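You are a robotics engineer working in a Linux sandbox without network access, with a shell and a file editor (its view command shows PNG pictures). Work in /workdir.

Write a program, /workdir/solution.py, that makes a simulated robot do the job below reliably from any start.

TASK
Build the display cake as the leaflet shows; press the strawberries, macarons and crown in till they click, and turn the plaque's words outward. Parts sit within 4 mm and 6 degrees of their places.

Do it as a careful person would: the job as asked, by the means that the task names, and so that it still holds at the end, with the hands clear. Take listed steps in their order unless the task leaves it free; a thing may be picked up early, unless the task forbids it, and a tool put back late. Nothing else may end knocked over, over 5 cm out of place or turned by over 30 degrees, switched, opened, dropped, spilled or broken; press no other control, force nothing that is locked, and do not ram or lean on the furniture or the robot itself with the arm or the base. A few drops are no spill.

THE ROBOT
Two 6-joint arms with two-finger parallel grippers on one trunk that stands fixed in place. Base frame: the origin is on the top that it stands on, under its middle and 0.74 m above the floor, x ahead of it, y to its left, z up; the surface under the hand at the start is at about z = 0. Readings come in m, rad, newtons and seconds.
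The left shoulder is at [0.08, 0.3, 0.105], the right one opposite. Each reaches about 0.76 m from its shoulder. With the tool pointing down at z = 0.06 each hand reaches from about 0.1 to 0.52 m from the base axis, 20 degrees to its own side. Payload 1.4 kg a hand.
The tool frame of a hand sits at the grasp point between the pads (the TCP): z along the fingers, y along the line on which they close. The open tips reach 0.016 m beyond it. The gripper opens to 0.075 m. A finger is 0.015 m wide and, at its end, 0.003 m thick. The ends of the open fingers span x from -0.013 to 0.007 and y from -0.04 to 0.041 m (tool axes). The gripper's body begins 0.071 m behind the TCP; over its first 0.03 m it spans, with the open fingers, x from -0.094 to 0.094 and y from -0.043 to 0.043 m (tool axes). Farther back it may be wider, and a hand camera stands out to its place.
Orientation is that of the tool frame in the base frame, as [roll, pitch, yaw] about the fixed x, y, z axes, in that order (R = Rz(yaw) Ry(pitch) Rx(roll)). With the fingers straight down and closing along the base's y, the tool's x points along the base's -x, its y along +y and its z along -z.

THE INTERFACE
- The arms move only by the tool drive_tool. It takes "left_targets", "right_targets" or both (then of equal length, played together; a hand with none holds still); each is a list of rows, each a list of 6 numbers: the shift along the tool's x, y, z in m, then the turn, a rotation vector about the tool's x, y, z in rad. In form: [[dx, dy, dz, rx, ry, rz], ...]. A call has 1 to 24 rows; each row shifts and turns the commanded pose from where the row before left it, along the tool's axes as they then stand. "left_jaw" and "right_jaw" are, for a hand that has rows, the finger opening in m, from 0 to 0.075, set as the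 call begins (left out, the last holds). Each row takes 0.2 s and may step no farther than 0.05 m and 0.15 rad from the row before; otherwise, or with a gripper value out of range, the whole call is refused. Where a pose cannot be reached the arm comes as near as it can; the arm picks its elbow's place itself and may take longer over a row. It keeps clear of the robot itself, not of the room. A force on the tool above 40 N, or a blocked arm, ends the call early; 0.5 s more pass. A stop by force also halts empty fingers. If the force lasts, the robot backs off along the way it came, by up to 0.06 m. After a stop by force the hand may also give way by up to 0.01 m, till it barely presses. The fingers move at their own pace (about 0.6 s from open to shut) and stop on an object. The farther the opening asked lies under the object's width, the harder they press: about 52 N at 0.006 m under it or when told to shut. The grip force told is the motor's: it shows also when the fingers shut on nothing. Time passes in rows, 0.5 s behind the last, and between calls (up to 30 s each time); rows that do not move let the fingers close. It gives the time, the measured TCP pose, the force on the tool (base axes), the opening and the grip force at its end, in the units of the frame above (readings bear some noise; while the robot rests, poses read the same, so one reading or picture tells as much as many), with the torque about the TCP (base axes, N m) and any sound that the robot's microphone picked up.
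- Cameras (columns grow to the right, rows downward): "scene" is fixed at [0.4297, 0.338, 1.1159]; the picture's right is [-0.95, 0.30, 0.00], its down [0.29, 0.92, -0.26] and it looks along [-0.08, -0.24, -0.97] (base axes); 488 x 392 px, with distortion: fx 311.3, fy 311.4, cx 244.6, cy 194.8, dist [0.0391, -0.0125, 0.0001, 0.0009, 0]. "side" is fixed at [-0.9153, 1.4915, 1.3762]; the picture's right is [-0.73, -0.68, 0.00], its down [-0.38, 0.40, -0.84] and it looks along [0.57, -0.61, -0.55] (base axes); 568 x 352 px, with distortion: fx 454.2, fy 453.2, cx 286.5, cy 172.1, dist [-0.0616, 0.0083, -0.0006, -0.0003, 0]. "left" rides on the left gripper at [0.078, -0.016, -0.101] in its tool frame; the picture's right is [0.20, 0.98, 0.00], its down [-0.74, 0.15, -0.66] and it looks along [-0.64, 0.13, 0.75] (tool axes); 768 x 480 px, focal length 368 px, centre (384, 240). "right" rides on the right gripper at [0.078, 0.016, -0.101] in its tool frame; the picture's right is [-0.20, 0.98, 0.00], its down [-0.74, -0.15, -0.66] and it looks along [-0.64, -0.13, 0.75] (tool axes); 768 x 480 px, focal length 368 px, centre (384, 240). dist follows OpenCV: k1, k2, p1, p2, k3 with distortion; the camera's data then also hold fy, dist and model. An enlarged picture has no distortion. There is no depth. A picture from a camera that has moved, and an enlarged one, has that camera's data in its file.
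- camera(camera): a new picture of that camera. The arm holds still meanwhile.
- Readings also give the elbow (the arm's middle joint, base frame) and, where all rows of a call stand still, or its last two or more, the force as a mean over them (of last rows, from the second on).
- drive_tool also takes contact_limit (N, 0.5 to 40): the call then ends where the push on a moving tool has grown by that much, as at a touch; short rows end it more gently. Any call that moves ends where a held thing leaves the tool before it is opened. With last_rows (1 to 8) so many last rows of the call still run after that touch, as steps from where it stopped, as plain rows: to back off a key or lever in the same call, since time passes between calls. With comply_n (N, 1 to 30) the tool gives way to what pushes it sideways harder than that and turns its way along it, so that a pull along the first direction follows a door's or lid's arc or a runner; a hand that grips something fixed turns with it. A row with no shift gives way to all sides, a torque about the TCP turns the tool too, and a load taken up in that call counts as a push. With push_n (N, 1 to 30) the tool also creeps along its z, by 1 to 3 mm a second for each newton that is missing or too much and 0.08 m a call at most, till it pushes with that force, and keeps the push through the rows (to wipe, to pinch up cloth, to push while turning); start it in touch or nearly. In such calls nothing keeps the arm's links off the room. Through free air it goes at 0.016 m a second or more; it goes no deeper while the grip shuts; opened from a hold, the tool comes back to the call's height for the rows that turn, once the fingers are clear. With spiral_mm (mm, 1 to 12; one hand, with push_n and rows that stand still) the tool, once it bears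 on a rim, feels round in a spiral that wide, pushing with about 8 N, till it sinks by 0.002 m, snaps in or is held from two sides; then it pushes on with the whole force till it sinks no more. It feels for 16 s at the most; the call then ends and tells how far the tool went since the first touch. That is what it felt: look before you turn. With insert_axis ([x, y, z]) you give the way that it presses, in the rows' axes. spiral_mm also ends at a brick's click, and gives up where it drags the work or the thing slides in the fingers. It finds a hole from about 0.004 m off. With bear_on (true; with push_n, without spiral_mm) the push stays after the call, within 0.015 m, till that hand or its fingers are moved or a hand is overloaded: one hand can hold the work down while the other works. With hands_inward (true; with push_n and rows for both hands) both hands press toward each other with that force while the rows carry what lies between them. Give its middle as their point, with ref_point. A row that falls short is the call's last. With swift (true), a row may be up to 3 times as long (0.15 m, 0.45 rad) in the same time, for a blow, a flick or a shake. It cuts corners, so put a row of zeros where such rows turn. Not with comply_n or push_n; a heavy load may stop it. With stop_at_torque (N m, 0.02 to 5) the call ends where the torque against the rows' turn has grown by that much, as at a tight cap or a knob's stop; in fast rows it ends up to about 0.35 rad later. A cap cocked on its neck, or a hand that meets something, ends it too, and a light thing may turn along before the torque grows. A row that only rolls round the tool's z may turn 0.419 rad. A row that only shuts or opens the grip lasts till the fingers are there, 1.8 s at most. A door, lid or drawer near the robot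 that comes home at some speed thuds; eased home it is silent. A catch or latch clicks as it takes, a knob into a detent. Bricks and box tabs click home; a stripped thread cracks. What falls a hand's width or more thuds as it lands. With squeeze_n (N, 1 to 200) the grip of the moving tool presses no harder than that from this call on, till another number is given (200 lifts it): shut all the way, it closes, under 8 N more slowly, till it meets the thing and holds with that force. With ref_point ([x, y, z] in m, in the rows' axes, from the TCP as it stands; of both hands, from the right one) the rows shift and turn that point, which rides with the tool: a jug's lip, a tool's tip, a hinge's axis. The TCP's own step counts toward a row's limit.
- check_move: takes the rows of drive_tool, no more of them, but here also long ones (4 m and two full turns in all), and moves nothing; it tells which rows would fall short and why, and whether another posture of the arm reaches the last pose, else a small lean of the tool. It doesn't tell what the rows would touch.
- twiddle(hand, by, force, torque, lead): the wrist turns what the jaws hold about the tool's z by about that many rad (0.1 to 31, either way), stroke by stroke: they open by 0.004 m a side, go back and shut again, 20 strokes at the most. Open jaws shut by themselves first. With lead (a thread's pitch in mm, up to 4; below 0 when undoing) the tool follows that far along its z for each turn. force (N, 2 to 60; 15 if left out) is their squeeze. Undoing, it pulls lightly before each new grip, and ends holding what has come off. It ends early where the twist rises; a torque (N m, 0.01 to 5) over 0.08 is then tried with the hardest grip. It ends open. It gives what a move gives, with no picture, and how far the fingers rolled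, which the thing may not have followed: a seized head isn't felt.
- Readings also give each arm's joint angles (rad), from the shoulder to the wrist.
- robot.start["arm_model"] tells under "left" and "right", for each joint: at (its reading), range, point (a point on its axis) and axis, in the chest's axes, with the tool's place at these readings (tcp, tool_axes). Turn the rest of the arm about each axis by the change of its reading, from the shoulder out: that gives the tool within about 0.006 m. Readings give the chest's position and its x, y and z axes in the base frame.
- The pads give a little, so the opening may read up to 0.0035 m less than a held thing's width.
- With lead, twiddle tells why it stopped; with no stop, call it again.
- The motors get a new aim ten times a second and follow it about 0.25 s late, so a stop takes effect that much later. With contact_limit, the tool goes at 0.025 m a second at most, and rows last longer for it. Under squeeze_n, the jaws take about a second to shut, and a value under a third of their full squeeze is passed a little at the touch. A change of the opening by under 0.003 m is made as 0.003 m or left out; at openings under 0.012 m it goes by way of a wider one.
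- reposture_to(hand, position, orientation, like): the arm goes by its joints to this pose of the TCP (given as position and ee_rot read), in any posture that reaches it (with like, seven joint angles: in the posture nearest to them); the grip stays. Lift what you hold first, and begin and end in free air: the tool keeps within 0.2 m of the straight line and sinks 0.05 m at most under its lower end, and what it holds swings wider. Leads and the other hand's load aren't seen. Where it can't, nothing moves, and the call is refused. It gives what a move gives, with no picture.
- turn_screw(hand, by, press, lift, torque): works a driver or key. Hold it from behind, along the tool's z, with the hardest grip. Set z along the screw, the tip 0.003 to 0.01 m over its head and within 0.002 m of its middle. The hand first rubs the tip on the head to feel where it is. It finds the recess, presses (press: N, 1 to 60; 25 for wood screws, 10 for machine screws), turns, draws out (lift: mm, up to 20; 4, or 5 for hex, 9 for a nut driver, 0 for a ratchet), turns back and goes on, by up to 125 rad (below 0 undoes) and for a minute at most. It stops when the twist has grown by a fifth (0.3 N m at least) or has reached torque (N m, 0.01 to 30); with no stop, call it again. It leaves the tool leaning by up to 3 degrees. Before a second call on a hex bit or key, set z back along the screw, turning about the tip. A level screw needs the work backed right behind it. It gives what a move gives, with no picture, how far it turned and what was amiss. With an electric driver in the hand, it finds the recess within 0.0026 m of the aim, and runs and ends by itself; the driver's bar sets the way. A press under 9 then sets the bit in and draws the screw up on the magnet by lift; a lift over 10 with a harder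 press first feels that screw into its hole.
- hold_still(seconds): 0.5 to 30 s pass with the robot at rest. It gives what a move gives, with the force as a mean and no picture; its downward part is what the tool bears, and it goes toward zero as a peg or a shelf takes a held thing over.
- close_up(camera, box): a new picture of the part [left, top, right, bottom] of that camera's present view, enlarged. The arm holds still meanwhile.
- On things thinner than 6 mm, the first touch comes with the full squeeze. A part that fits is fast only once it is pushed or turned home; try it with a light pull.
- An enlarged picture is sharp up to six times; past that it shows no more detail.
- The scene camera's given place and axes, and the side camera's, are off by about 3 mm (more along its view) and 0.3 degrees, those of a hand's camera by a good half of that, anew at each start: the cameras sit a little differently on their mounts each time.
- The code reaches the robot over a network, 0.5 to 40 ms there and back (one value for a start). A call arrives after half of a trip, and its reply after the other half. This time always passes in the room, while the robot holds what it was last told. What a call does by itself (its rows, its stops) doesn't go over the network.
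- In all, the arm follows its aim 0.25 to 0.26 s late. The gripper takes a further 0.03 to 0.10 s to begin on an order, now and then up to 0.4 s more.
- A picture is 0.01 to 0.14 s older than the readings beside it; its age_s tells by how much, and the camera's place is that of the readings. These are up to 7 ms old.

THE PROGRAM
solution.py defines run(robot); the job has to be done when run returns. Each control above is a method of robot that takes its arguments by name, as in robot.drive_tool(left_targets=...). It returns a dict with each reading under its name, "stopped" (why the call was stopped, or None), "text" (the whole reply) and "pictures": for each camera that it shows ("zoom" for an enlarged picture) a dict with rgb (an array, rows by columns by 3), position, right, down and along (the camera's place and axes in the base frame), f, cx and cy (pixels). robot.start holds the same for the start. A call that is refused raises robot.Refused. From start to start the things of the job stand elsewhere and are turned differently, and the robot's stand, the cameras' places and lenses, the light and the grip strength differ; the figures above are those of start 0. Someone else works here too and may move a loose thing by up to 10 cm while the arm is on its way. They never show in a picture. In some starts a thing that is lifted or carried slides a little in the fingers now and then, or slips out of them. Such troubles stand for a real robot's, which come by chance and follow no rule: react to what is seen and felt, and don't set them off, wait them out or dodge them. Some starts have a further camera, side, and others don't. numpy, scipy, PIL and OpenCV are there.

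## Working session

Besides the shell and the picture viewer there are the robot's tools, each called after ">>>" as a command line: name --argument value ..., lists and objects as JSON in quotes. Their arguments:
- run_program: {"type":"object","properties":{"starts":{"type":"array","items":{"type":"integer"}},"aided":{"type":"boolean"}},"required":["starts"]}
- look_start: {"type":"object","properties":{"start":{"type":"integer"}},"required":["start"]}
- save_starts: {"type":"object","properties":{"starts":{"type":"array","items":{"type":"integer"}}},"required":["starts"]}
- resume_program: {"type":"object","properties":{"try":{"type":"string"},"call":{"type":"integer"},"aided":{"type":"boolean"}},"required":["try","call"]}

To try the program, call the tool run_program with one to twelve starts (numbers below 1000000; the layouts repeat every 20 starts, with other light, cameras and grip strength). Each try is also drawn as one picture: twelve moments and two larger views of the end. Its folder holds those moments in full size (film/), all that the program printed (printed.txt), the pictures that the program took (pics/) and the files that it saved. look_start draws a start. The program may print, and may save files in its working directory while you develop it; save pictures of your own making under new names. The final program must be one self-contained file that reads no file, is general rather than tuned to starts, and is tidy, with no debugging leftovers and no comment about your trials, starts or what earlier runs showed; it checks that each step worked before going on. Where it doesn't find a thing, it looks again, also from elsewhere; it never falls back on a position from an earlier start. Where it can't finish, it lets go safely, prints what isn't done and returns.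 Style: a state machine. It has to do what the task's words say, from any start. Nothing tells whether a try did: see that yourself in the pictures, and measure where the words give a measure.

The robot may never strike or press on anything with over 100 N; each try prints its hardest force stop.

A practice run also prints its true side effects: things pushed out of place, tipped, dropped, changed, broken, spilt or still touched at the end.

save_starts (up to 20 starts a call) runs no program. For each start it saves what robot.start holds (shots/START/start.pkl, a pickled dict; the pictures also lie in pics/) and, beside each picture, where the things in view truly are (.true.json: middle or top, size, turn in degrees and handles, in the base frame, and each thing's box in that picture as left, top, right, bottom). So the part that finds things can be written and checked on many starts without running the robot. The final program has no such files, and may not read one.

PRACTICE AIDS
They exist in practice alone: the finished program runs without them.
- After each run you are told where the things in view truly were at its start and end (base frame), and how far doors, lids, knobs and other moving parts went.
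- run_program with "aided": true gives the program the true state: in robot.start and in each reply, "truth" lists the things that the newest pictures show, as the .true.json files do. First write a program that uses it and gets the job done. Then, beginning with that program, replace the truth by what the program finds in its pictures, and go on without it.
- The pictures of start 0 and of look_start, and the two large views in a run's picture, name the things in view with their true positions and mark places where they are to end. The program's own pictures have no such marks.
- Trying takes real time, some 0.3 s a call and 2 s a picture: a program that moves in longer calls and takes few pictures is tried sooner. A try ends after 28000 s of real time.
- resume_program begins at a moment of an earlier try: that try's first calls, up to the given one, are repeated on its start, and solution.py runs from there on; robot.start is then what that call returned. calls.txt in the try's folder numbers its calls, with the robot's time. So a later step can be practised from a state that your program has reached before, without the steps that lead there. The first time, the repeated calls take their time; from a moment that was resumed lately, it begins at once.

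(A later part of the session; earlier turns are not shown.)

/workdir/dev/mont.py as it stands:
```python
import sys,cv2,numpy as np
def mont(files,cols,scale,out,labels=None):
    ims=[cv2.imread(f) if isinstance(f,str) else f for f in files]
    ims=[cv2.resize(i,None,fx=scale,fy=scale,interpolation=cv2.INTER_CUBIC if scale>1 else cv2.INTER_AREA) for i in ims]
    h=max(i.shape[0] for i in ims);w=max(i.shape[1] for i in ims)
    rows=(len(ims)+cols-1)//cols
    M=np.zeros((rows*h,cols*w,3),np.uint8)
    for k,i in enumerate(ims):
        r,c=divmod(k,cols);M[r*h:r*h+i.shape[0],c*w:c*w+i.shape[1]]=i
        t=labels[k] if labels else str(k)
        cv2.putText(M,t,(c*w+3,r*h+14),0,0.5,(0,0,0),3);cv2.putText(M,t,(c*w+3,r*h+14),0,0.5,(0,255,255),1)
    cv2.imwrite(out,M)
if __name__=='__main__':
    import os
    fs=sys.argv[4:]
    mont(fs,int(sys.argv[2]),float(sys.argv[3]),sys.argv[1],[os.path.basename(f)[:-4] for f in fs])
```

```bash
cd /workdir && cat src/g_looking.py
```

```text
# ---------------------------------------------------------------- looking

AREAS = {"left": ((-250, 140), (110, 530)), "right": ((-200, 290), (-530, -110)), "middle": ((-200, 125), (-150, 150))}
HOME_AREA = {STRAWBERRY: "left", MACARON: "left", CROWN: "left", PLAQUE: "left", PILLAR: "right", TIER: "right", CANDLE: "right"}
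FOLDS = [(-0.3, 1.7, 0.9), (-0.9, 1.9, 1.0), (-1.3, 2.2, 1.0), (-0.9, 1.3, 1.2)]


def held_sighting(view, kind, hold, bodies):
    """Find a part between the pads, in a view whose pose is in the tool's frame."""
    pinch = np.array([-0.002, 0, 0.006])
    square = frame(swing(hold[:3, 2], hold[:3, 2] * [1, 0, 1]) @ hold[:3, :3], hold[:3, 3] * [1, 0, 1])
    square = shifted(square, (apply(hold, kind.shape.centre) - apply(square, kind.shape.centre)) * [1, 0, 1])
    poses = [frame(R, pinch - R @ pinch) @ square for R in rot(1, 0.16 * np.arange(-5, 6) / (3 if kind is TIER else 1))]
    return recognise(view, kind, poses, [], bodies, (0.004, 0.0012, 0.004, 0.04, 0.12, 0.04), False, hold)


class Eyes:
    """Finds the cake and the parts with the cameras, and keeps the world up to date."""

    def __init__(self, body, world):
        self.body, self.world = body, world
        pictures = body.robot.start["pictures"]
        self.poses = {name: camera_pose(pictures[name]) for name in ("scene", "side") if name in pictures}
        self.whites = {name: guess_white(pictures[name]["rgb"]) for name in self.poses}

    def fixed_view(self, camera, points=None, picture=None):
        """A view of a fixed camera, with the robot's own parts marked as covered."""
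        picture = picture or self.body.picture(camera, self.poses[camera], points)
        given = camera_pose(self.body.robot.start["pictures"][camera])
        view = View(picture, self.poses[camera] @ inverse(given) @ camera_pose(picture), self.whites[camera])
        for arm in self.body.arms.values():
            centres, radii = arm.spheres(arm.q, arm.width, arm.load())
            view.cover(centres, radii + (0.008 if arm.calibrated else 0.016))
            view.cover(arm_base(arm.hand) - np.outer([-0.03, 0.02, 0.07], UP), [0.055] * 3)
        view.cover(np.linspace((0, 0, 0.02), (-0.19, 0, 0.6), 15), np.r_[0.06, 0.05, [0.035] * 13])
        return view

    def area_points(self, area):
        return apply(self.world.station, block(*AREAS[area], (0, 60)) / 1000)

    def find_layout(self, view):
        """Find the station and the cake, coarsely, in a whole view."""
        world = self.world
        world.station = search_level(view, STATION, level_poses(np.arange(0.15, 0.52, 0.012), np.arange(-0.24, 0.25, 0.012),
                                                                np.arange(-0.4, 0.41, 0.04)))
        self.find_cake_coarsely(view)

    def find_cake_coarsely(self, view):
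        steps = np.arange(-0.15, 0.151, 0.006)
        self.world.move_cake(search_level(view, CAKE, self.world.station @ level_poses(steps, steps, np.arange(-0.5, 0.51, 0.05))))

    def park(self, arms, points, solids=None, yaws=(0, 0.3, 0.6, 1.1, 1.55, 2.0)):
        """Move arms to where they hide the fewest of some points from the scene camera."""
        eye = self.poses["scene"][:3, 3]
        rays, solids = unit(points - eye), solids or self.world.solids()
        for arm in arms:
            q = np.array([(yaw * SIDE[arm.hand], *fold, 0, 0) for yaw in yaws for fold in FOLDS])
            space = Space(arm, solids, FULL_OPENING, arm.load(), self.body.other(arm))
            over_table = np.isfinite(self.world.levels(arm.tool_at(q)[:, None, :3, 3] + ring(0.05, 4))).all(1)
            q = np.vstack([q[(space.gaps(q, 0.06) > 0.035) & (over_table | (arm.part is None))], arm.q])
            centres, radii = arm.spheres(q, arm.width, arm.load())
            along = (centres - eye) @ rays.T
            hidden = np.any(np.sum((centres - eye) ** 2, -1)[..., None] - along ** 2 < (radii[:, None] + 0.015) ** 2, 1)
            for best in np.argsort(hidden.mean(1) + 0.02 * np.linalg.norm((q - arm.q) * JOINT_COST, axis=1))[:4]:
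                route = [] if best == len(q) - 1 else space.route(arm.q, q[best], 0.03)
                if route is not None:
                    if route:
                        self.body.travel({arm: route})
                    break

    def table_points(self, areas=tuple(AREAS)):
        grids = [np.meshgrid(np.linspace(*AREAS[area][0], 9), np.linspace(*AREAS[area][1], 9), 20.0) for area in areas]
        return apply(self.world.station, np.vstack([np.stack(grid, -1).reshape(-1, 3) for grid in grids]) / 1000)

    def fix_cake(self, camera="scene", anchor=False):
        """Fit the cake in an enlarged view. With anchor the camera's height is corrected too. Returns the view."""
        world = self.world
        view = self.fixed_view(camera, apply(world.cake, block((-170, 120), (-130, 130), (0, 110)) / 1000))
        others = [(part.kind.shape, part.pose) for part in world.parts if part.seat is not None]
        start = best_shift(view, CAKE, world.cake, others, 40, np.arange(-0.12, 0.13, 0.04))
        for _ in range(2):
            fit = fit_pose([view], CAKE, start, others, (8, 5, 3, 2.5), world.cake, (0.05, 0.05, 0.01 if anchor else 0.0005, 0.003, 0.003, 0.2))
            white = icing_white(view, fit.pose) if anchor and fit.share > 0.3 else None
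            if white is not None:
                view.white = self.whites[camera] = white
            start = fit.pose
        if fit.share < 0.3 or fit.count < 60:
            raise Trouble("the cake doesn't show")
        world.move_cake(fit.pose)
        if anchor:
            correction = world.cake @ inverse(fit.pose)
            self.poses[camera], view.pose = correction @ self.poses[camera], correction @ view.pose
        return view

    def cake_stayed(self):
        """Whether the scene camera shows the cake where it was."""
        before = self.world.cake
        self.fix_cake()
        off = difference(self.world.cake, before)
        return np.linalg.norm(off[:3]) < 0.003 and abs(off[5]) < 0.02

    def first_survey(self):
        world, arms = self.world, self.body.arms.values()
        self.find_layout(self.fixed_view("scene", picture=self.body.robot.start["pictures"]["scene"]))
        unknown_parts = [slab(world.station, (-260, 300), (-530, 530), (0, 92))]
        self.park(arms, self.table_points(), world.solids() + unknown_parts)
        self.find_layout(self.fixed_view("scene"))
        views = {"middle": self.fix_cake(anchor=True)}
        views.update({area: self.fixed_view("scene", self.area_points(area)) for area in ("left", "right")})
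        fit = fit_pose(list(views.values()), STATION, world.station, world.bodies(), (16, 10, 6, 4, 2.5),
                       spread=(0.02, 0.02, 0.0003, 0.001, 0.001, 0.05))
        world.station = frame(rot(2, yaw_of(fit.pose)), fit.pose[:3, 3] * [1, 1, 0])
        world.parts = []
        world.find_in_racks(views.values())
        self.search(views)

    def survey(self, camera="scene"):
        """With the arms out of the way, look again at the cake and at the loose parts. Returns the view of the cake."""
        world = self.world
        self.park(self.body.arms.values(), self.table_points())
        views = {area: self.fixed_view(camera, self.area_points(area)) for area in ("left", "right")}
        if camera == "scene":
            try:
                views["middle"] = self.fix_cake()
            except Trouble:
                self.find_cake_coarsely(self.fixed_view(camera))
                views["middle"] = self.fix_cake()
        else:
            views["middle"] = self.fixed_view(camera, self.area_points("middle"))
        for part in [part for part in world.parts if part.loose]:
            strength = 0.6 if part.kind in (CANDLE, PLAQUE) else 0.3
            if camera == "scene" and any(world.contradicts(view, part, strength) for view in views.values()):
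                world.forget(part)
        self.search(views)
        return views["middle"]

    def sweep(self, kind):
        """Look over the table with the hands' cameras till a missing part of a kind is found."""
        missing = self.world.missing(kind)
        for area in sorted(AREAS, key=lambda name: name != HOME_AREA[kind]):
            (x0, x1), (y0, y1) = AREAS[area]
            for x, y in itertools.product(np.linspace(x0, x1, 5)[1::2], np.linspace(y0, y1, 5)[1::2]):
                arm = self.visit(apply(self.world.station, np.array([x, y, 20]) / 1000), UP, (0.26, 0.36))
                if arm:
                    self.world.find_parts(self.body.hand_view(arm), kind)
                if self.world.missing(kind) < missing:
                    return

    def visit(self, point, toward, distances=(0.16, 0.28), without=None):
        """Bring a hand's camera to where it sees a point, from about a direction or its opposite. Returns that arm."""
        world = self.world
        for arm in sorted(self.body.arms.values(), key=lambda arm: -SIDE[arm.hand] * point[1]):
            q = viewpoints(arm, point, distances)
            q = q[Space(arm, world.solids(), FULL_OPENING).gaps(q, 0.05) > 0.03]
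            eyes = (arm.tool_at(q) @ arm.mount)[:, :3, 3]
            facing = np.abs(unit(eyes - point) @ toward)
            for i in np.argsort(np.linalg.norm((q - arm.q) * JOINT_COST, axis=1) - 3 * np.minimum(facing, 0.8))[:12]:
                if facing[i] > 0.4 and not screened(eyes[i], point[None], world.bodies(without))[0]:
                    self.make_way(arm)
                    route = Space(arm, world.solids(), FULL_OPENING, None, self.body.other(arm)).route(arm.q, q[i])
                    if route is not None:
                        self.body.travel({arm: route}, FULL_OPENING)
                        return arm
        return None

    def make_way(self, arm):
        """Send the other arm aside unless it is there."""
        other = self.body.other(arm)
        if SIDE[other.hand] * other.q[0] < 0.5 or other.tool[2, 3] < 0.12:
            self.park([other], self.table_points(), yaws=(1.1, 1.55, 2.0))

    def search(self, views):
        for kind in (TIER, STRAWBERRY, MACARON, CANDLE, PLAQUE, CROWN, PILLAR):
            for area in sorted(views, key=lambda name: name != HOME_AREA[kind]):
                self.world.find_parts(views[area], kind)

    def calibrate(self, arm, count=6):
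        """Learn an arm's errors by looking at the cake from unlike postures."""
        world = self.world
        arm.forget_errors()
        q = viewpoints(arm, apply(world.cake, [-0.02, 0, 0.06]), (0.2, 0.33))
        space = Space(arm, world.solids(), FULL_OPENING, None, self.body.other(arm))
        q = q[space.gaps(q, 0.06) > 0.039]
        visited, whites, misses = [arm.q], [], []
        arm.white = guess_white(self.body.robot.start["pictures"][arm.hand]["rgb"])
        for attempt in range(2 * count):
            if len(arm.sightings) >= count and max(misses) < 3:
                break
            goal = q[np.argmax(cdist(q, visited).min(1))]
            visited.append(goal)
            route = space.route(arm.q, goal, 0.03)
            if route is None:
                continue
            self.body.travel({arm: route}, FULL_OPENING)
            view = self.body.hand_view(arm)
            if not whites:
                view.white = guess_white(view.rgb)
            pose = best_shift(view, CAKE, world.cake, (), 60 if len(arm.sightings) < 3 else 20, np.arange(-0.1, 0.11, 0.05))
            for reaches in ((14, 10, 6, 4), (4, 2.5, 2.5)):
                fit = fit_pose([view], CAKE, pose, (), reaches, spread=(0.05,) * 3 + (0.2,) * 3)
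                pose, white = fit.pose, icing_white(view, fit.pose) if fit.share > 0.3 else None
                view.white = view.white if white is None else white
            if fit.share > 0.45 and fit.count > 150:
                whites.append(view.white)
                arm.white = np.median(whites, 0)
                arm.sight(view, fit, world.cake)
                misses = arm.calibrate()
                if len(misses) > 3 and misses.max() > 4:
                    del arm.sightings[misses.argmax()]
                    misses = arm.calibrate()
        if len(arm.sightings) < 4:
            raise Trouble(f"the {arm.hand} camera doesn't find the cake")
        self.park([arm], self.table_points())
        arm.calibrated = self.cake_stayed()

    def seat_from_hand(self, arm, seat):
        """A seat's pose as this hand's camera sees it now; where that shows too little, as the scene camera does."""
        view, world = self.body.hand_view(arm), self.world
        shape, pose = CAKE, world.cake
        if seat.kind in (CROWN, CANDLE):
            shape, pose = TIER.shape, world.cake @ frame(p=[0, 0, TIER_FOOT / 1000])
        others = [body for body in world.bodies() if body[0] is not shape]
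        others += [(arm.part.kind.shape, arm.tool @ arm.hold)] if arm.part else []
        fit = fit_pose([view], shape, pose, others, (9, 6, 4, 2.5), spread=(0.003,) * 3 + (0.005, 0.005, 0.01 if shape is CAKE else 0.03))
        if fit.share > 0.45 and fit.count > 40:
            return fit.pose @ inverse(pose) @ world.cake @ seat.local
        if not self.cake_stayed():
            raise Trouble("the cake isn't where it was")
        return world.cake @ seat.local

    def part_from_hand(self, arm, part):
        """Look at a loose part from close by, and correct its pose. Returns whether it is there."""
        world, kind = self.world, part.kind
        view = self.body.hand_view(arm, around(part.middle, kind.shape.radius + 0.015))
        poses = [part.pose] + world.resting_near(view, kind, view.project(part.middle))
        sighting = recognise(view, kind, poses, world.ground(), world.bodies(part), resting(kind), True, part.pose)
        if sighting:
            about_face = kind is PLAQUE and sighting.pose[:3, 0] @ part.pose[:3, 0] < 0
            part.pose = world.grounded(view, kind, sighting.pose) @ frame(rot(2, np.pi * about_face))
        return bool(sighting)

    def part_in_seat(self, arm, seat):
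        """Whether a hand's camera shows the part upright in its seat: from where it is, or else from elsewhere."""
        part = seat.part
        for toward in (None, unit(part.middle * [1, 1, 0] - self.world.cake[:3, 3] + 0.03 * UP), UP):
            arm = arm if toward is None else self.visit(part.middle, toward, without=part)
            if arm and self.world.in_seat(self.body.hand_view(arm, around(part.middle, part.kind.shape.radius + 0.015)), seat):
                return True
        return False

    def part_in_hand(self, arm, holder):
        """Look with an arm's camera at what it or the other one holds. Returns the sighting, in this arm's tool frame."""
        kind, tool = holder.part.kind, arm.tool
        view = self.body.hand_view(arm, around(apply(holder.tool @ holder.hold, kind.shape.centre), kind.shape.radius + 0.01))
        view.pose = inverse(tool) @ view.pose
        bodies = [(shape, inverse(tool) @ pose) for shape, pose in self.world.bodies()]
        if holder is arm:
            return held_sighting(view, kind, arm.hold, bodies)
        giver = inverse(tool) @ holder.tool
        pose = giver @ holder.hold
        return recognise(view, kind, [pose], [], bodies + hand_bodies(giver, holder.width), (0.004,) * 3 + (0.06,) * 3, False, pose)

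    def read_words(self, part):
        """Look at a face of the plaque. Returns whether its words are on its -x face, or None where it isn't there."""
        arm = self.visit(part.middle, part.pose[:3, 0], without=part)
        if arm is None:
            raise Trouble("no camera gets a view of the plaque's face")
        if not self.part_from_hand(arm, part):
            return None
        view = self.body.hand_view(arm, around(part.middle, 0.04))
        side = np.sign(apply(inverse(part.pose), view.eye)[0])
        y, z = np.meshgrid(np.linspace(-0.02, 0.02, 50), np.linspace(0.013, 0.034, 30))
        face = view.project(apply(part.pose, np.stack([0 * y + 0.003 * side, y, z], -1)))
        brightness = sample(view.rgb, face).mean(-1)
        written = np.mean(brightness > np.percentile(brightness, 30) + 0.25 * view.white.mean()) > 0.06
        return written == (side < 0)
```

```bash
cd /workdir && cat src/h_job.py
```

```text
# ---------------------------------------------------------------- the job

State = enum.Enum("State", "SURVEY CALIBRATE CHOOSE SEARCH READ PICK INSPECT HAND_OVER PLACE CHECK PRESS SET_DOWN "
                           "RECOVER REVIEW FINISH DONE")

PRESS_FORCES = (8, 13, 18, 23, 28, 32)
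PROBES = np.vstack([np.zeros((2, 3)), ring(0.0025, 4, 0.4), ring(0.0045, 6)])
EMPTY_WIDTH = 0.0015
MOST_TROUBLES, MOST_ATTEMPTS = 40, 10


class Job:
    """The state machine. Each state is a method that returns the next state; a Trouble leads to RECOVER."""

    def __init__(self, robot):
        self.body, self.world = Body(robot), World()
        self.eyes, self.planner = Eyes(self.body, self.world), Planner(self.body, self.world)
        self.arms = list(self.body.arms.values())
        self.arm, self.plan, self.seat, self.prospects, self.step = None, None, None, None, None
        self.troubles, self.searches, self.handovers, self.presses = 0, 0, 0, 0

    def run(self):
        state = State.SURVEY
        while state is not State.DONE:
            try:
                state = getattr(self, state.name.lower())()
            except (Trouble, self.body.robot.Refused) as trouble:
                print(f"{state.name.lower()}: {trouble}")
                self.troubles += 1
                if self.troubles < MOST_TROUBLES and state is not State.FINISH:
                    state = State.RECOVER
                else:
                    self.troubles = max(self.troubles, MOST_TROUBLES)
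                    state = State.FINISH if self.troubles < MOST_TROUBLES + 4 else State.DONE
        self.report()

    # ---- helpers

    def open_seats(self):
        """The unfinished seats of the leaflet's present step."""
        seats = [seat for seat in self.world.seats if not seat.done and not seat.given_up]
        return [seat for seat in seats if seat.kind is seats[0].kind]

    def empty_seats(self, kind):
        return [seat for seat in self.world.seats if seat.kind is kind and seat.part is None and not seat.given_up]

    def give_up(self, seats):
        """Leave seats unfinished, and with them those that rest on them."""
        above = {PILLAR: (TIER, CROWN, CANDLE), TIER: (CROWN, CANDLE)}.get(seats[0].kind, ())
        for seat in self.world.seats:
            seat.given_up = seat.given_up or seat in seats or seat.kind in above

    def go(self, arm, q, jaw=None):
        """Move an arm through free air to a joint vector."""
        space = Space(arm, self.world.solids(), max(arm.width, jaw or 0), arm.load(), self.body.other(arm))
        route = space.route(arm.q, q) or space.route(arm.q, q, 0.008)
        if route is None:
            raise Trouble(f"no free way for the {arm.hand} arm")
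        self.body.travel({arm: route}, jaw)

    def hover(self, arm, tool, jaw=None, height=HOVER):
        self.eyes.make_way(arm)
        self.go(arm, arm.joints(shifted(tool, UP * height)), jaw)

    def take(self, arm, part, plan):
        """Shut the jaws on a part, and check by their opening that they have it."""
        self.body.grip(arm, 0.0)
        if not max(plan.width - 0.0075, EMPTY_WIDTH) < arm.width < plan.width + 0.004:
            self.body.grip(arm, plan.width + JAW_SLACK)
            raise Trouble(f"the {arm.hand} fingers missed the {part.kind.name}")
        arm.part, arm.hold, part.holder, self.arm = part, plan.hold, arm, arm

    def release(self, arm):
        """Open the jaws and draw the hand back."""
        self.body.grip(arm, arm.width + 0.002 + JAW_SLACK)
        if arm.part.holder is arm:
            arm.part.holder = None
        arm.part = None
        self.body.withdraw(arm)

    def look_at_hold(self, arm):
        if arm.width < EMPTY_WIDTH:
            raise Trouble(f"the {arm.part.kind.name} has left the fingers")
        sighting = self.eyes.part_in_hand(arm, arm)
        if sighting:
            arm.hold = sighting.pose

    def lower(self, arm, tool, kind):
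        """Lower a held part gently towards a tool pose. Returns whether it went into the hole."""
        body, clicks = self.body, self.body.clicks
        body.line(arm, shifted(tool, UP * (kind.entry + 0.004)))
        body.settle(arm, shifted(tool, UP * (kind.entry + 0.003)), 0.0005, 4)
        body.touch(arm)
        body.line(arm, shifted(tool, -UP * 0.002), 0.005)
        deepest = body.bear_down(arm, arm.hold[:3, 3], (4.0 if kind.clicks or kind is TIER else 2.0,))
        return deepest[2, 3] - tool[2, 3] < kind.entry - 0.0045 or (kind.clicks and body.clicks > clicks)

    def look_further(self, kind, stage):
        """Look for a part: from above, from the side, then from close by."""
        if stage % 3 == 0:
            self.eyes.survey()
        elif stage % 3 == 1 and "side" in self.eyes.poses:
            self.eyes.survey("side")
        elif stage % 3 == 2 and self.world.missing(kind):
            self.eyes.sweep(kind)

    # ---- states

    def survey(self):
        self.eyes.first_survey()
        return State.CALIBRATE

    def calibrate(self):
        """Learn each arm's errors, then account for every part, so that none stands unseen in the arms' way."""
        arm = next((arm for arm in self.arms if not arm.calibrated), None)
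        if arm:
            self.eyes.make_way(arm)
            self.eyes.calibrate(arm)
            if not arm.calibrated:
                raise Trouble("the cake was moved")
            return State.CALIBRATE
        for kind, stage in itertools.product(KINDS, range(3)):
            if self.world.missing(kind) and self.step is None:
                self.look_further(kind, stage)
        return State.CHOOSE

    def choose(self):
        seats = self.open_seats()
        step, self.step = self.step, seats[0].kind if seats else State.FINISH
        if step not in (None, self.step):
            return State.REVIEW
        if not seats:
            return State.FINISH
        self.seat = next((seat for seat in seats if seat.part), None)
        if self.seat:
            return State.PRESS
        parts = [part for part in self.world.parts if part.kind is self.step and part.loose and part.failures < MOST_ATTEMPTS]
        if parts and not parts[0].words_known:
            self.plan = Plan(part=parts[0])
            return State.READ
        self.prospects = self.planner.prospects(self.step, seats)
        for least in (0.0015, -0.003):
            self.plan = best_of(self.planner.pick(part, arm, self.prospects, least) for part in parts for arm in self.arms)
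            if self.plan:
                return State.PICK
        return State.SEARCH

    def search(self):
        """Look again for a part that is missing or can't be reached."""
        self.searches += 1
        if self.searches > 6:
            self.give_up(self.open_seats())
            self.searches = 0
        else:
            self.look_further(self.step, self.searches - 1)
        return State.CHOOSE

    def read(self):
        """Find out on which face of the plaque its words are."""
        part = self.plan.part
        part.failures += 1
        outward = self.eyes.read_words(part)
        if outward is None:
            self.world.forget(part)
        else:
            part.pose, part.words_known = part.pose @ frame(rot(2, 0.0 if outward else np.pi)), True
        return State.CHOOSE

    def pick(self):
        plan, body = self.plan, self.body
        arm, part = plan.arm, plan.part
        part.failures += 1
        for _ in range(3):
            self.hover(arm, plan.tool, plan.width + JAW_SLACK + 0.012)
            if not self.eyes.part_from_hand(arm, part):
                self.world.forget(part)
                raise Trouble(f"the {part.kind.name} isn't where it was")
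            plan = self.planner.pick(part, arm, self.prospects, plan.least, turn_cost=4.0)
            if not plan:
                return State.CHOOSE
            away = difference(shifted(plan.tool, UP * HOVER), arm.tool)
            if np.linalg.norm(away[:3]) < 0.015 and np.linalg.norm(away[3:]) < 0.3:
                break
        else:
            self.hover(arm, plan.tool)
        arm.retreat = shifted(plan.tool, UP * HOVER)
        body.line(arm, shifted(plan.tool, UP * 0.035), jaw=plan.width + JAW_SLACK)
        body.line(arm, plan.tool)
        body.settle(arm, plan.tool, 0.001, 2)
        self.take(arm, part, plan)
        body.withdraw(arm)
        self.handovers = 0
        return State.INSPECT

    def inspect(self):
        """See how the part lies in the fingers, and decide how to go on with it."""
        arm, part = self.arm, self.arm.part
        self.look_at_hold(arm)
        seats = self.empty_seats(part.kind)
        if not seats or part.failures >= MOST_ATTEMPTS:
            return State.SET_DOWN
        self.plan = self.planner.place(arm, seats)
        if self.plan.merit < -HANDOVER_COST - 4 and self.handovers < 3 and part.kind is not TIER:
            handover = self.planner.handover(arm, seats)
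            if handover.merit - HANDOVER_COST + 2 > self.plan.merit:
                self.plan = handover
                return State.HAND_OVER
        if self.plan.merit < -REGRIP_COST and part.failures > 3:
            self.plan = self.planner.place(arm, seats, -0.001)
        elif self.plan.merit < -REGRIP_COST:
            return State.SET_DOWN
        if not self.plan:
            return State.SET_DOWN
        self.seat = seats[self.plan.index]
        return State.PLACE

    def hand_over(self):
        plan, body, giver = self.plan, self.body, self.arm
        taker, part, back = plan.arm, giver.part, frame(p=-STANDOFF * UP)
        self.handovers += 1
        self.eyes.make_way(giver)
        self.go(giver, plan.stand)
        self.go(taker, taker.joints(plan.tool @ back), plan.width + JAW_SLACK + 0.012)
        sighting = self.eyes.part_in_hand(taker, giver)
        if not sighting:
            raise Trouble(f"the {taker.hand} camera doesn't find the {part.kind.name} in the other hand")
        pose = taker.tool @ sighting.pose
        if plan.hold[:3, 2] @ sighting.pose[:3, 2] < 0 and part.kind.reversible:
            pose = flipped(part.kind, pose)
        tool = nearest_tool(part.kind, pose, plan.hold, plan.tool)
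        taker.retreat = tool @ back
        body.line(taker, tool @ frame(p=-0.035 * UP), jaw=plan.width + JAW_SLACK)
        body.line(taker, tool)
        body.settle(taker, tool, 0.001, 2)
        self.take(taker, part, plan)
        taker.retreat, giver.retreat, giver.touching = None, giver.tool_at(giver.aim) @ back, True
        self.release(giver)
        return State.INSPECT

    def place(self):
        """Carry the part to its seat, line it up by eye, feel that it goes in, and press it home if it should click."""
        arm, seat, body, tool = self.arm, self.seat, self.body, self.plan.tool
        part, kind, clicks = arm.part, seat.kind, body.clicks
        part.failures += 1
        arm.hold = self.plan.hold
        self.hover(arm, tool)
        for probe in PROBES:
            target = self.eyes.seat_from_hand(arm, seat)
            self.look_at_hold(arm)
            before, tool = tool, nearest_tool(kind, target, arm.hold, tool)
            if np.linalg.norm(difference(tool, before)[3:]) > 0.3:
                body.withdraw(arm)
                return State.INSPECT
            arm.retreat, seat.tried = shifted(tool, UP * HOVER), True
            body.line(arm, shifted(tool, UP * (kind.entry + 0.02)))
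            if self.lower(arm, shifted(tool, probe), kind):
                break
            body.line(arm, shifted(tool, UP * (kind.entry + 0.02)))
            arm.touching = False
        else:
            raise Trouble(f"the {kind.name} doesn't go into its seat")
        if kind.clicks and body.clicks == clicks:
            body.bear_down(arm, arm.hold[:3, 3], PRESS_FORCES)
        self.world.fill(seat, part)
        seat.clicked, self.presses, self.searches = body.clicks > clicks, 0, 0
        body.line(arm, arm.tool)
        self.release(arm)
        return State.CHOOSE if kind.clicks and seat.clicked else State.CHECK

    def check(self):
        if not self.eyes.part_in_seat(self.arm, self.seat):
            self.world.forget(self.seat.part)
            raise Trouble(f"the {self.seat.kind.name} isn't in its seat")
        return State.CHOOSE

    def press(self):
        """Press a part that hasn't clicked yet with the shut fingertips."""
        seat, body, clicks = self.seat, self.body, self.body.clicks
        self.presses += 1
        plan = best_of(self.planner.press(arm, seat) for arm in self.arms)
        if not plan or self.presses > 3:
            self.give_up([seat])
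            return State.CHOOSE
        arm = self.arm = plan.arm
        self.hover(arm, plan.tool, 0.03, 0.025)
        tool = shifted(plan.tool, (self.eyes.seat_from_hand(arm, seat) - seat.part.pose)[:3, 3])
        arm.retreat = shifted(tool, UP * 0.025)
        body.grip(arm, 0.0)
        body.settle(arm, shifted(tool, UP * 0.012), 0.0007)
        body.touch(arm)
        body.line(arm, tool, 0.005)
        body.bear_down(arm, plan.point, PRESS_FORCES)
        seat.clicked = body.clicks > clicks
        body.withdraw(arm)
        body.grip(arm, FULL_OPENING)
        return State.CHOOSE if seat.clicked else State.CHECK

    def set_down(self):
        arm, body = self.arm, self.body
        plan = self.planner.set_down(arm, self.prospects)
        if not plan:
            raise Trouble(f"no place to set the {arm.part.kind.name} down")
        self.hover(arm, plan.tool)
        arm.retreat = shifted(plan.tool, UP * HOVER)
        body.settle(arm, shifted(plan.tool, UP * 0.006))
        body.touch(arm)
        body.line(arm, shifted(plan.tool, -UP * 0.002))
        arm.part.pose = plan.pose
        self.release(arm)
        return State.CHOOSE

    def recover(self):
        """Get the hands into free air, find out what they still hold, and look at the table again."""
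        if not self.world.parts:
            return State.SURVEY
        self.clear_hands()
        self.eyes.survey()
        self.arm = next((arm for arm in self.arms if arm.part), None)
        return State.INSPECT if self.arm else State.CALIBRATE

    def clear_hands(self):
        for arm in self.arms:
            if arm.part and arm.part.seat:
                self.release(arm)
            elif arm.part:
                self.body.grip(arm, 0.0)
                if arm.width < EMPTY_WIDTH:
                    self.world.forget(arm.part)
                    arm.part = None
                    self.body.grip(arm, 0.02)
            self.body.withdraw(arm)

    def review(self):
        """After each of the leaflet's steps, see that what stands loose in its seat is still there."""
        view = self.eyes.survey()
        for seat in self.world.seats:
            if seat.part and not seat.clicked and self.world.contradicts(view, seat.part):
                self.seat, self.arm = seat, None
                self.check()
        return State.CHOOSE

    def finish(self):
        self.clear_hands()
        for self.arm in self.arms:
            if self.arm.part:
                self.set_down()
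        if self.world.parts:
            self.eyes.park(self.arms, self.eyes.table_points())
        return State.DONE

    def report(self):
        undone = [seat.kind.name + (" (not clicked home)" if seat.part else "") for seat in self.world.seats if not seat.done]
        print("Not done: " + ", ".join(undone) if undone else "The cake is built.")


def run(robot):
    Job(robot).run()
```

```bash
cd /workdir && grep -h -o "[a-z]* hand out of reach[^|]*" runs/013_*/log.txt runs/012_*/log.txt | head -12; cat dev/t41.py | head -50; sed -n 1,40p dev/t42.py
```

```text
left hand out of reach, approached as far as the arm can: row 3 (row 3: the arm would meet the robot's body; short by 0.009 m and 0.0 rad) 
left hand out of reach, approached as far as the arm can: row 1 (row 1: the arm would meet the robot's body; short by 0.008 m and 0.017 rad) 
left hand out of reach, approached as far as the arm can: row 1 (row 1: the arm would meet the robot's body; short by 0.004 m and 0.0 rad) 
right hand out of reach, approached as far as the arm can: row 1 (row 1: the arm would meet the robot's body; short by 0.007 m and 0.035 rad) 
right hand out of reach, approached as far as the arm can: row 1 (row 1: the arm would meet the robot's body; short by 0.01 m and 0.0 rad) 
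right hand out of reach, approached as far as the arm can: row 1 (row 1: the arm would meet the robot's body; short by 0.005 m and 0.0 rad) 
right hand out of reach, approached as far as the arm can: row 1 (row 1: the arm would meet the robot's body; short by 0.005 m and 0.0 rad) 
right hand out of reach, approached as far as the arm can: row 1 (row 1: the arm would meet the robot's body; short by 0.004 m and 0.017 rad) 
right hand out of reach, approached as far as the arm can: row 15 (row 15: the arm would meet the robot's body; short by 0.011 m and 0.052 rad) 
right hand out of reach, approached as far as the arm can: row 12 (row 12: the arm would meet the robot's body; short by 0.017 m and 0.035 rad) 
right hand out of reach, approached as far as the arm can: row 7 (row 7: the arm would meet the robot's body; short by 0.007 m and 0.017 rad) 
right hand out of reach, approached as far as the arm can: row 9 (row 9: the arm would meet the other arm; short by 0.007 m and 0.017 rad) 
__name__='x'
exec(open('dev/t40.py').read())
B=[];OK=[]
for hand,path,oq,w,ow,row,why,short in DATA:
    if row:
        P=forward(hand,path)[:,:3,3];fine=np.linspace(0,row,200);Q=np.array([np.interp(fine,np.arange(25),path[:,k]) for k in range(6)]).T
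        d=np.linalg.norm(forward(hand,Q)[:,:3,3]-P[row],axis=1);i=np.nonzero(d>=short)[0];q=Q[i[-1] if len(i) else 0]
        if 'body' in why: B.append((hand,q,w,path[row],row))
    else: OK.append((hand,path[-1],w))
def g(hand,q,w,R,H,x=60):
    c,r=arm_spheres(hand,q,w);c,r=c[:-LINKS],r[:-LINKS]
    return min((post(np.eye(4),(x,y),R,0,H).distance(c)-r).min() for y in (300,-300))*1000
for R,H in ((50,100),(50,120),(50,140),(50,160),(60,140),(70,140),(70,160)):
    print(R,H,'boundary',np.percentile([g(*b[:3],R,H) for b in B],[0,10,50,90,97,100]).round(),'failrow',np.percentile([g(b[0],b[3],b[2],R,H) for b in B],[0,10,50,90,97,100]).round(),'ok',np.percentile([g(*b,R,H) for b in OK],[0,1,3,10]).round())
for b in sorted(B,key=lambda b:-g(b[0],b[3],b[2],50,140))[:14]:
    c,r=arm_spheres(b[0],b[3],b[2]);d=np.hypot(c[:,0]-.06,np.abs(c[:,1])-.3)-r;d[c[:,2]-r>.16]=1;d[-LINKS:]=1;i=d.argmin();print(b[0],b[3].round(2),b[4],names[i],(c[i]*1000).round(),round(d[i]*1000))
print()
def parts(hand,q,w,Hb):
    c,r=arm_spheres(hand,q,w);up=(cdist(c[:-LINKS],c[-LINKS:3-LINKS])-r[:-LINKS,None]-0.052).min();c,r=c[:-LINKS],r[:-LINKS]
    return np.array([min((slab(np.eye(4),(20,100),(y-105,y+105),(0,Hb)).distance(c)-r).min() for y in (300,-300)),min((post(np.eye(4),(60,y),60,0,150).distance(c)-r).min() for y in (300,-300)),up])*1000
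for Hb in (50,60,70,80):
    F=np.array([parts(b[0],b[3],b[2],Hb) for b in B]);G=np.array([parts(*b[:3],Hb) for b in B]);K=np.array([parts(*b,Hb) for b in OK])
    for j in range(3): print(Hb,j,np.sum(F.argmin(1)==j),np.percentile(F[F.argmin(1)==j,j],[10,50,90,97,100]).round(),np.percentile(G[F.argmin(1)==j,j],[10,50,90,97,100]).round(),'ok',np.sort(K[:,j])[[0,2,5,10,20]].round())
import sys;a=sys.argv[1:];sys.argv.append('x')
exec(open('dev/t14.py').read())
def cover(v,qs):
    for h,q in zip(HANDS,qs):
        c,r=arm_spheres(h,q,0.075);v.cover(c,r+0.016);v.cover(arm_base(h)-np.outer([-0.03,0.02,0.07],UP),[0.055]*3)
    v.cover(np.linspace((0,0,0.02),(-0.19,0,0.6),15),np.r_[0.06,0.05,[0.035]*13]);return v
def coarse(v):
    return best_level_pose(level_poses(np.arange(0.24,0.5,0.008),np.arange(-0.22,0.221,0.008),np.arange(-0.3,0.31,0.02)),station_score(v,frame(p=[0.37,0,0]),0.006))
def err(P,s): e=difference(P,ST[s]);return (1000*e[[0,1,5]]).round(1)
for s in ST:
    st=pickle.load(open(f'shots/{s}/start.pkl','rb'));p=st['pictures']['scene'];t=time.time();fix=SV[s][0]
    A=coarse(cover(View(p,fix@camera_pose(p),guess_white(p['rgb'])),[read_joints(st,h) for h in HANDS]))
    for v in views[s].values(): cover(v,[np.array([1.9*SIDE[h],-0.3,1.7,0.9,0,0]) for h in HANDS])
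    B=P=coarse(views[s]['scene'])
    for step in (0.0025,0.001,0.0004):
        sc=[station_score(views[s][k],P,max(step,0.001)) for k in 'LRC'];g=np.arange(-8,9)*step
        P=best_level_pose(P@level_poses(g,g,g/0.35),lambda poses:sum(f(poses) for f in sc))
    print(s,err(A,s),err(B,s),err(P,s),'%.1f'%(time.time()-t),np.round([f(P[None])[0] for f in sc]))
```

```bash
cd /workdir && cat dev/lib.py | head -90; cat dev/t28.py; cat dev/t24.py
```

```text
import pickle,sys,glob,time
sys.path.insert(0,'/workdir/dev')
for _f in sorted(glob.glob('/workdir/src/*.py')): exec(compile(open(_f).read(),_f,'exec'))
from mont import mont
np.set_printoptions(precision=4,suppress=True,linewidth=200)
def draw(view,items,others=(),scale=1):
    im=np.ascontiguousarray(view.rgb[...,::-1]).astype('u1')
    if scale!=1: im=cv2.resize(im,None,fx=scale,fy=scale,interpolation=cv2.INTER_CUBIC)
    for shape,pose in items:
        pts,n,i,o=outline(view,shape,pose,others,shape.radius<0.1,1500)
        if not len(pts): continue
        px=view.project(apply(pose,pts));off,st=find_edges(view,px,n,i,o,3)
        for p,of,s in zip(px,off,st):
            p=(p+0.5)*scale-0.5
            cv2.circle(im,(int(round(p[0])),int(round(p[1]))),1,(255,0,0) if s>0.15 and abs(of)<1.2 else (255,0,255),-1)
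    return im
def survey(s): return pickle.load(open(f'/workdir/runs/{"005" if s<10 else "006"}_start{s}/survey.pkl','rb'))
def true_cake(tr): return frame(rot(2,np.radians(tr[0]['yaw']+90)),np.r_[tr[0]['centre'][:2],0])@frame(p=[0.025,0,0])
PAL=np.array([(255,255,255),(0,0,255),(0,200,0),(255,80,0),(255,120,255),(20,40,110),(0,190,255),(140,220,230),(150,170,170),(90,110,140),(40,40,40),(255,255,0)],'u1')
def labels(v): return PAL[v.odds.argmax(-1)]
def shapes():
    S={k.name:k.shape for k in KINDS};S.update(cake=CAKE,station=STATION,f0=FINGER_SHAPES[0],f1=FINGER_SHAPES[1],palm=PALM_SHAPE);return S
def load(path):
    if not path.endswith('.pkl'): path=glob.glob(path+'*.pkl')[0]
    d=pickle.load(open(path,'rb'));S=shapes()
    if 'jpg' in d: d['rgb']=cv2.imdecode(d['jpg'],1)
    v=View(dict(rgb=d['rgb'],f=d['f'],cx=d['centre'][0]+0.5,cy=d['centre'][1]+0.5),d['pose'],d['white'],[(S[n],T@frame(p=[0,{'f0':.0015,'f1':-.0015}.get(n,0)*('012_' in path),0])) for n,T in d['screens']])
    v.covered=np.unpackbits(d['covered'])[:v.covered.size].reshape(v.covered.shape)
    d['view']=v;d['bodies']=[(S[n],T) for n,T in d['bodies']]
    if d['items']: d['name'],d['pose']=d['items'][0];d['kind']={k.name:k for k in KINDS}.get(d['name'])
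    return d
def bundle(make,x0,sx,obs,rounds=6,reaches=(6,4,3,2.5,2.5,2.5),verbose=True):
    """obs: list of [view,pose]; make(x)->pieces"""
    x=np.array(x0,float);sx=np.array(sx,float)
    for r in range(rounds):
        sh=Shape(make(x),0.0008);alt=[Shape(make(x+0.01*e),0.0008) for e in np.eye(len(x))]
        H=np.diag(1/sx**2);g=(np.array(x0)-x)/sx**2;shares=[]
        for o in obs:
            v=o[0];f=fit_pose([v],sh,o[1],reaches=(reaches[r],reaches[r]),creases=True,spread=(0.01,)*3+(0.2,)*3);o[1]=f.pose;shares.append(f.share)
            pts,n,i,out=outline(v,sh,o[1],(),True,900);W=apply(o[1],pts);px=v.project(W);off,st=find_edges(v,px,n,i,out,reaches[r])
            w=np.where(st>0.08,st,0)/(1+(off/(reaches[r]/2.5))**2)**2
            from scipy.spatial import cKDTree
            # derivative: move points with nearest hull vertices
            d,j=cKDTree(sh.points).query(pts,2);wt=1/(d+1e-5);wt/=wt.sum(1,keepdims=True)
            Jx=np.stack([np.sum((v.project(apply(o[1],pts+np.einsum('nk,nkc->nc',wt,(a.points-sh.points)[j])))-px)*n,1)/0.01 for a in alt],1)
            Jp=np.stack([np.sum((v.project(apply(nudged(o[1],e*1e-5),pts))-px)*n,1)/1e-5 for e in np.eye(6)],1)
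            A=Jp.T@(Jp*w[:,None])+np.diag([1e4]*3+[25]*3);B=Jx.T@(Jp*w[:,None]);K=B@np.linalg.inv(A)
            H+=Jx.T@(Jx*w[:,None])-K@B.T;g+=Jx.T@(w*off)-K@(Jp.T@(w*off))
        x=x+np.linalg.solve(H,g)
        if verbose and r in(0,rounds-1): print(x.round(2),np.round(shares,2))
    print('sd',np.sqrt(np.diag(np.linalg.inv(H))).round(2))
    return x,Shape(make(x),0.0008)
def D(run,n):
    r,s=run.split('_');return load('/workdir/runs/%03d_start%s/d%03d_'%(int(r),s,int(n)))
def bundle2(make,x0,sx,obs,reaches=(8,6,4,3,2.5,2.5)):
    """obs: [view,pose,prior,spread,others]"""
    from scipy.spatial import cKDTree
    x=np.array(x0,float);sx=np.array(sx,float)
    for r in reaches:
        sh=Shape(make(x),0.0008);alt=[Shape(make(x+0.01*e),0.0008) for e in np.eye(len(x))]
        H=np.diag(1/sx**2);g=(np.array(x0)-x)/sx**2;shares=[]
        for o in obs:
            v=o[0];f=fit_pose([v],sh,o[1],o[4],(r,r),o[2],o[3],True);o[1]=f.pose;shares.append(f.share)
            pts,n,i,out=outline(v,sh,o[1],o[4],True,900);W=apply(o[1],pts);px=v.project(W);off,st=find_edges(v,px,n,i,out,r)
            w=np.where(st>0.08,st,0)/(1+(off/(r/2.5))**2)**2/(1+max(r/5,.6)**2)
            d,j=cKDTree(sh.points).query(pts,2);wt=1/(d+1e-5);wt/=wt.sum(1,keepdims=True)
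            Jx=np.stack([np.sum((v.project(apply(o[1],pts+np.einsum('nk,nkc->nc',wt,(a.points-sh.points)[j])))-px)*n,1)/0.01 for a in alt],1)
            Jp=np.stack([np.sum((v.project(apply(nudged(o[1],e*1e-5),pts))-px)*n,1)/1e-5 for e in np.eye(6)],1)
            A=Jp.T@(Jp*w[:,None])+np.diag(1/np.square(o[3]));B=Jx.T@(Jp*w[:,None]);K=B@np.linalg.inv(A)
            gp=Jp.T@(w*off)+difference(o[2],o[1])/np.square(o[3])
            H+=Jx.T@(Jx*w[:,None])-K@B.T;g+=Jx.T@(w*off)-K@gp
        x=x+np.linalg.solve(H,g)
    print(x.round(2),np.round(shares,2),'sd',np.sqrt(np.diag(np.linalg.inv(H))).round(2))
    return x,Shape(make(x),0.0008)
def true_poses(d,kind,run):
    """upright true poses (program's frame) of a kind in a dump"""
    d1=D(run,1);ck=[t for t in d1['truth'] if 'display' in t['name']][0];C=d1['bodies'][0][1]@inverse(true_cake([ck]))
    return [(C@frame(rot(2,np.radians(t['yaw'])),np.array(t['centre'])-UP*((kind.low+kind.high)/2+0.0005)),t['tilt']) for t in d['truth'] if kind.name in t['name']]
# offline planning survey over the saved worlds
exec(open('dev/lib.py').read())
class FakeRobot:
    Refused=RuntimeError
    def __init__(s,n): s.start=pickle.load(open(f'shots/{n}/start.pkl','rb'))
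W=pickle.load(open('dev/worlds.pkl','rb'));KN={k.name:k for k in KINDS}
def setup(s):
    job=Job(FakeRobot(s));w=job.world;w.station,w.cake,ps=W[s];w.parts=[Part(KN[n],P) for n,P in ps]
    for a in job.arms: a.read=a.command=np.array([1.55*SIDE[a.hand],-0.9,1.9,1.0,0,0])
    for p in w.parts: p.words_known=True
    return job
def tilt(T): return round(float(np.degrees(angle_between(T[:3,2],UP))))
if __name__=='__main__':
  for s in map(int,sys.argv[1:]):
    job=setup(s);w=job.world;out=[];t=time.time()
    while True:
        st=job.choose()
        if st is State.FINISH: break
        if st is State.REVIEW: continue
        if st is State.SEARCH: ss=job.open_seats();out.append('NO %s %d/%d'%(ss[0].kind.name,len(ss),w.missing(ss[0].kind)));[setattr(x,'given_up',True) for x in ss];continue
        p=job.plan;arm,part=p.arm,p.part;arm.part,arm.hold,part.holder,arm.width=part,p.hold,arm,p.width-0.002;job.arm=arm;job.handovers=0
        txt='%s%d %s%.0f(%.0f)'%(part.kind.name[:2],tilt(part.pose),arm.hand[0].upper(),np.degrees(hold_angle(p.hold)),p.merit)
        job.look_at_hold=lambda a:True
        while True:
            st=job.inspect();p=job.plan
            if st is State.HAND_OVER:
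                job.handovers+=1;arm.part=None;arm.width=0.075;arm=job.arm=p.arm;arm.part,arm.hold,part.holder,arm.width=part,p.hold,arm,p.width-0.002;txt+=' H%.0f(%.0f)'%(np.degrees(hold_angle(p.hold)),p.merit)
            else: break
        if st is State.PLACE: txt+=' P(%.0f)'%p.merit;seat=job.seat
        else:
            p=job.planner.set_down(arm,job.prospects);part.failures+=1
            out.append(txt+' SETDOWN(%.0f)'%p.merit)
            if p: part.pose=p.pose
            else: part.failures=99
            part.holder=None;arm.part=None;arm.width=0.075;continue
        w.fill(seat,part);seat.clicked=True;part.holder=None;arm.part=None;arm.width=0.075
        if part.kind is CROWN: txt+='p%.0f'%best_of(job.planner.press(a,seat) for a in job.arms).merit
        out.append(txt)
    print(s,'%.0fs'%(time.time()-t),' | '.join(out),flush=True)
import sys;a=sys.argv[1:];sys.argv.append('x')
exec(open('dev/t14.py').read())
ims=[];W={}
for s in (map(int,a) if a else ST):
    pics,tr=survey(s);w=World();w.station=ST[s];w.cake=SV[s][2];t=time.time()
    park=[arm_spheres(h,np.array([1.9*SIDE[h],-0.3,1.7,0.9,0,0]),0.075) for h in HANDS]
    for k in 'LRC':
        v=views[s][k];v.white=v.white*0.95
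        for c,r in park: v.cover(c,r+0.008)
        for h in HANDS: v.cover(arm_base(h)+np.array([[0,0,0],[0,0,-0.06]]),[0.055]*2)
    w.find_in_racks([views[s][k] for k in 'LR'])
    if w.missing(CANDLE)+w.missing(PLAQUE): print('rack miss',w.missing(CANDLE),w.missing(PLAQUE))
    for kind in (TIER,STRAWBERRY,MACARON,CANDLE,PLAQUE,CROWN,PILLAR):
        for k in ('RCL' if kind in(TIER,CANDLE,PILLAR) else 'LCR'): w.find_parts(views[s][k],kind)
    msg=[];E=[]
    for T in tr[1:]:
        P=[p for p in w.parts if p.kind.name in T['name']]
        if not P: msg.append('NONE '+T['name']);continue
        p=min(P,key=lambda p:np.linalg.norm(p.middle-T['centre']));e=(p.middle-T['centre'])*1000;tilt=np.degrees(angle_between(p.pose[:3,2],UP))
        dt=min(abs(tilt-T['tilt']),abs(180-tilt-T['tilt']) if p.kind.reversible else 999);E.append(np.abs(np.r_[e,dt]))
        if np.linalg.norm(e)>6 or dt>15: msg.append(f"{p.kind.name} {e.round()} tilt {tilt:.0f}/{T['tilt']}")
    print(s,'%.1fs'%(time.time()-t),len(w.parts),np.median(E,0).round(1),'; '.join(msg))
    W[s]=(w.station,w.cake,[(p.kind.name,p.pose) for p in w.parts])
    if a:
        for k in 'LR': ims.append(draw(views[s][k],[(p.kind.shape,p.pose) for p in w.parts],scale=1.3))
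if a: mont(ims,3,1,'view/a.png')
else: pickle.dump(W,open('dev/worlds.pkl','wb'))
```

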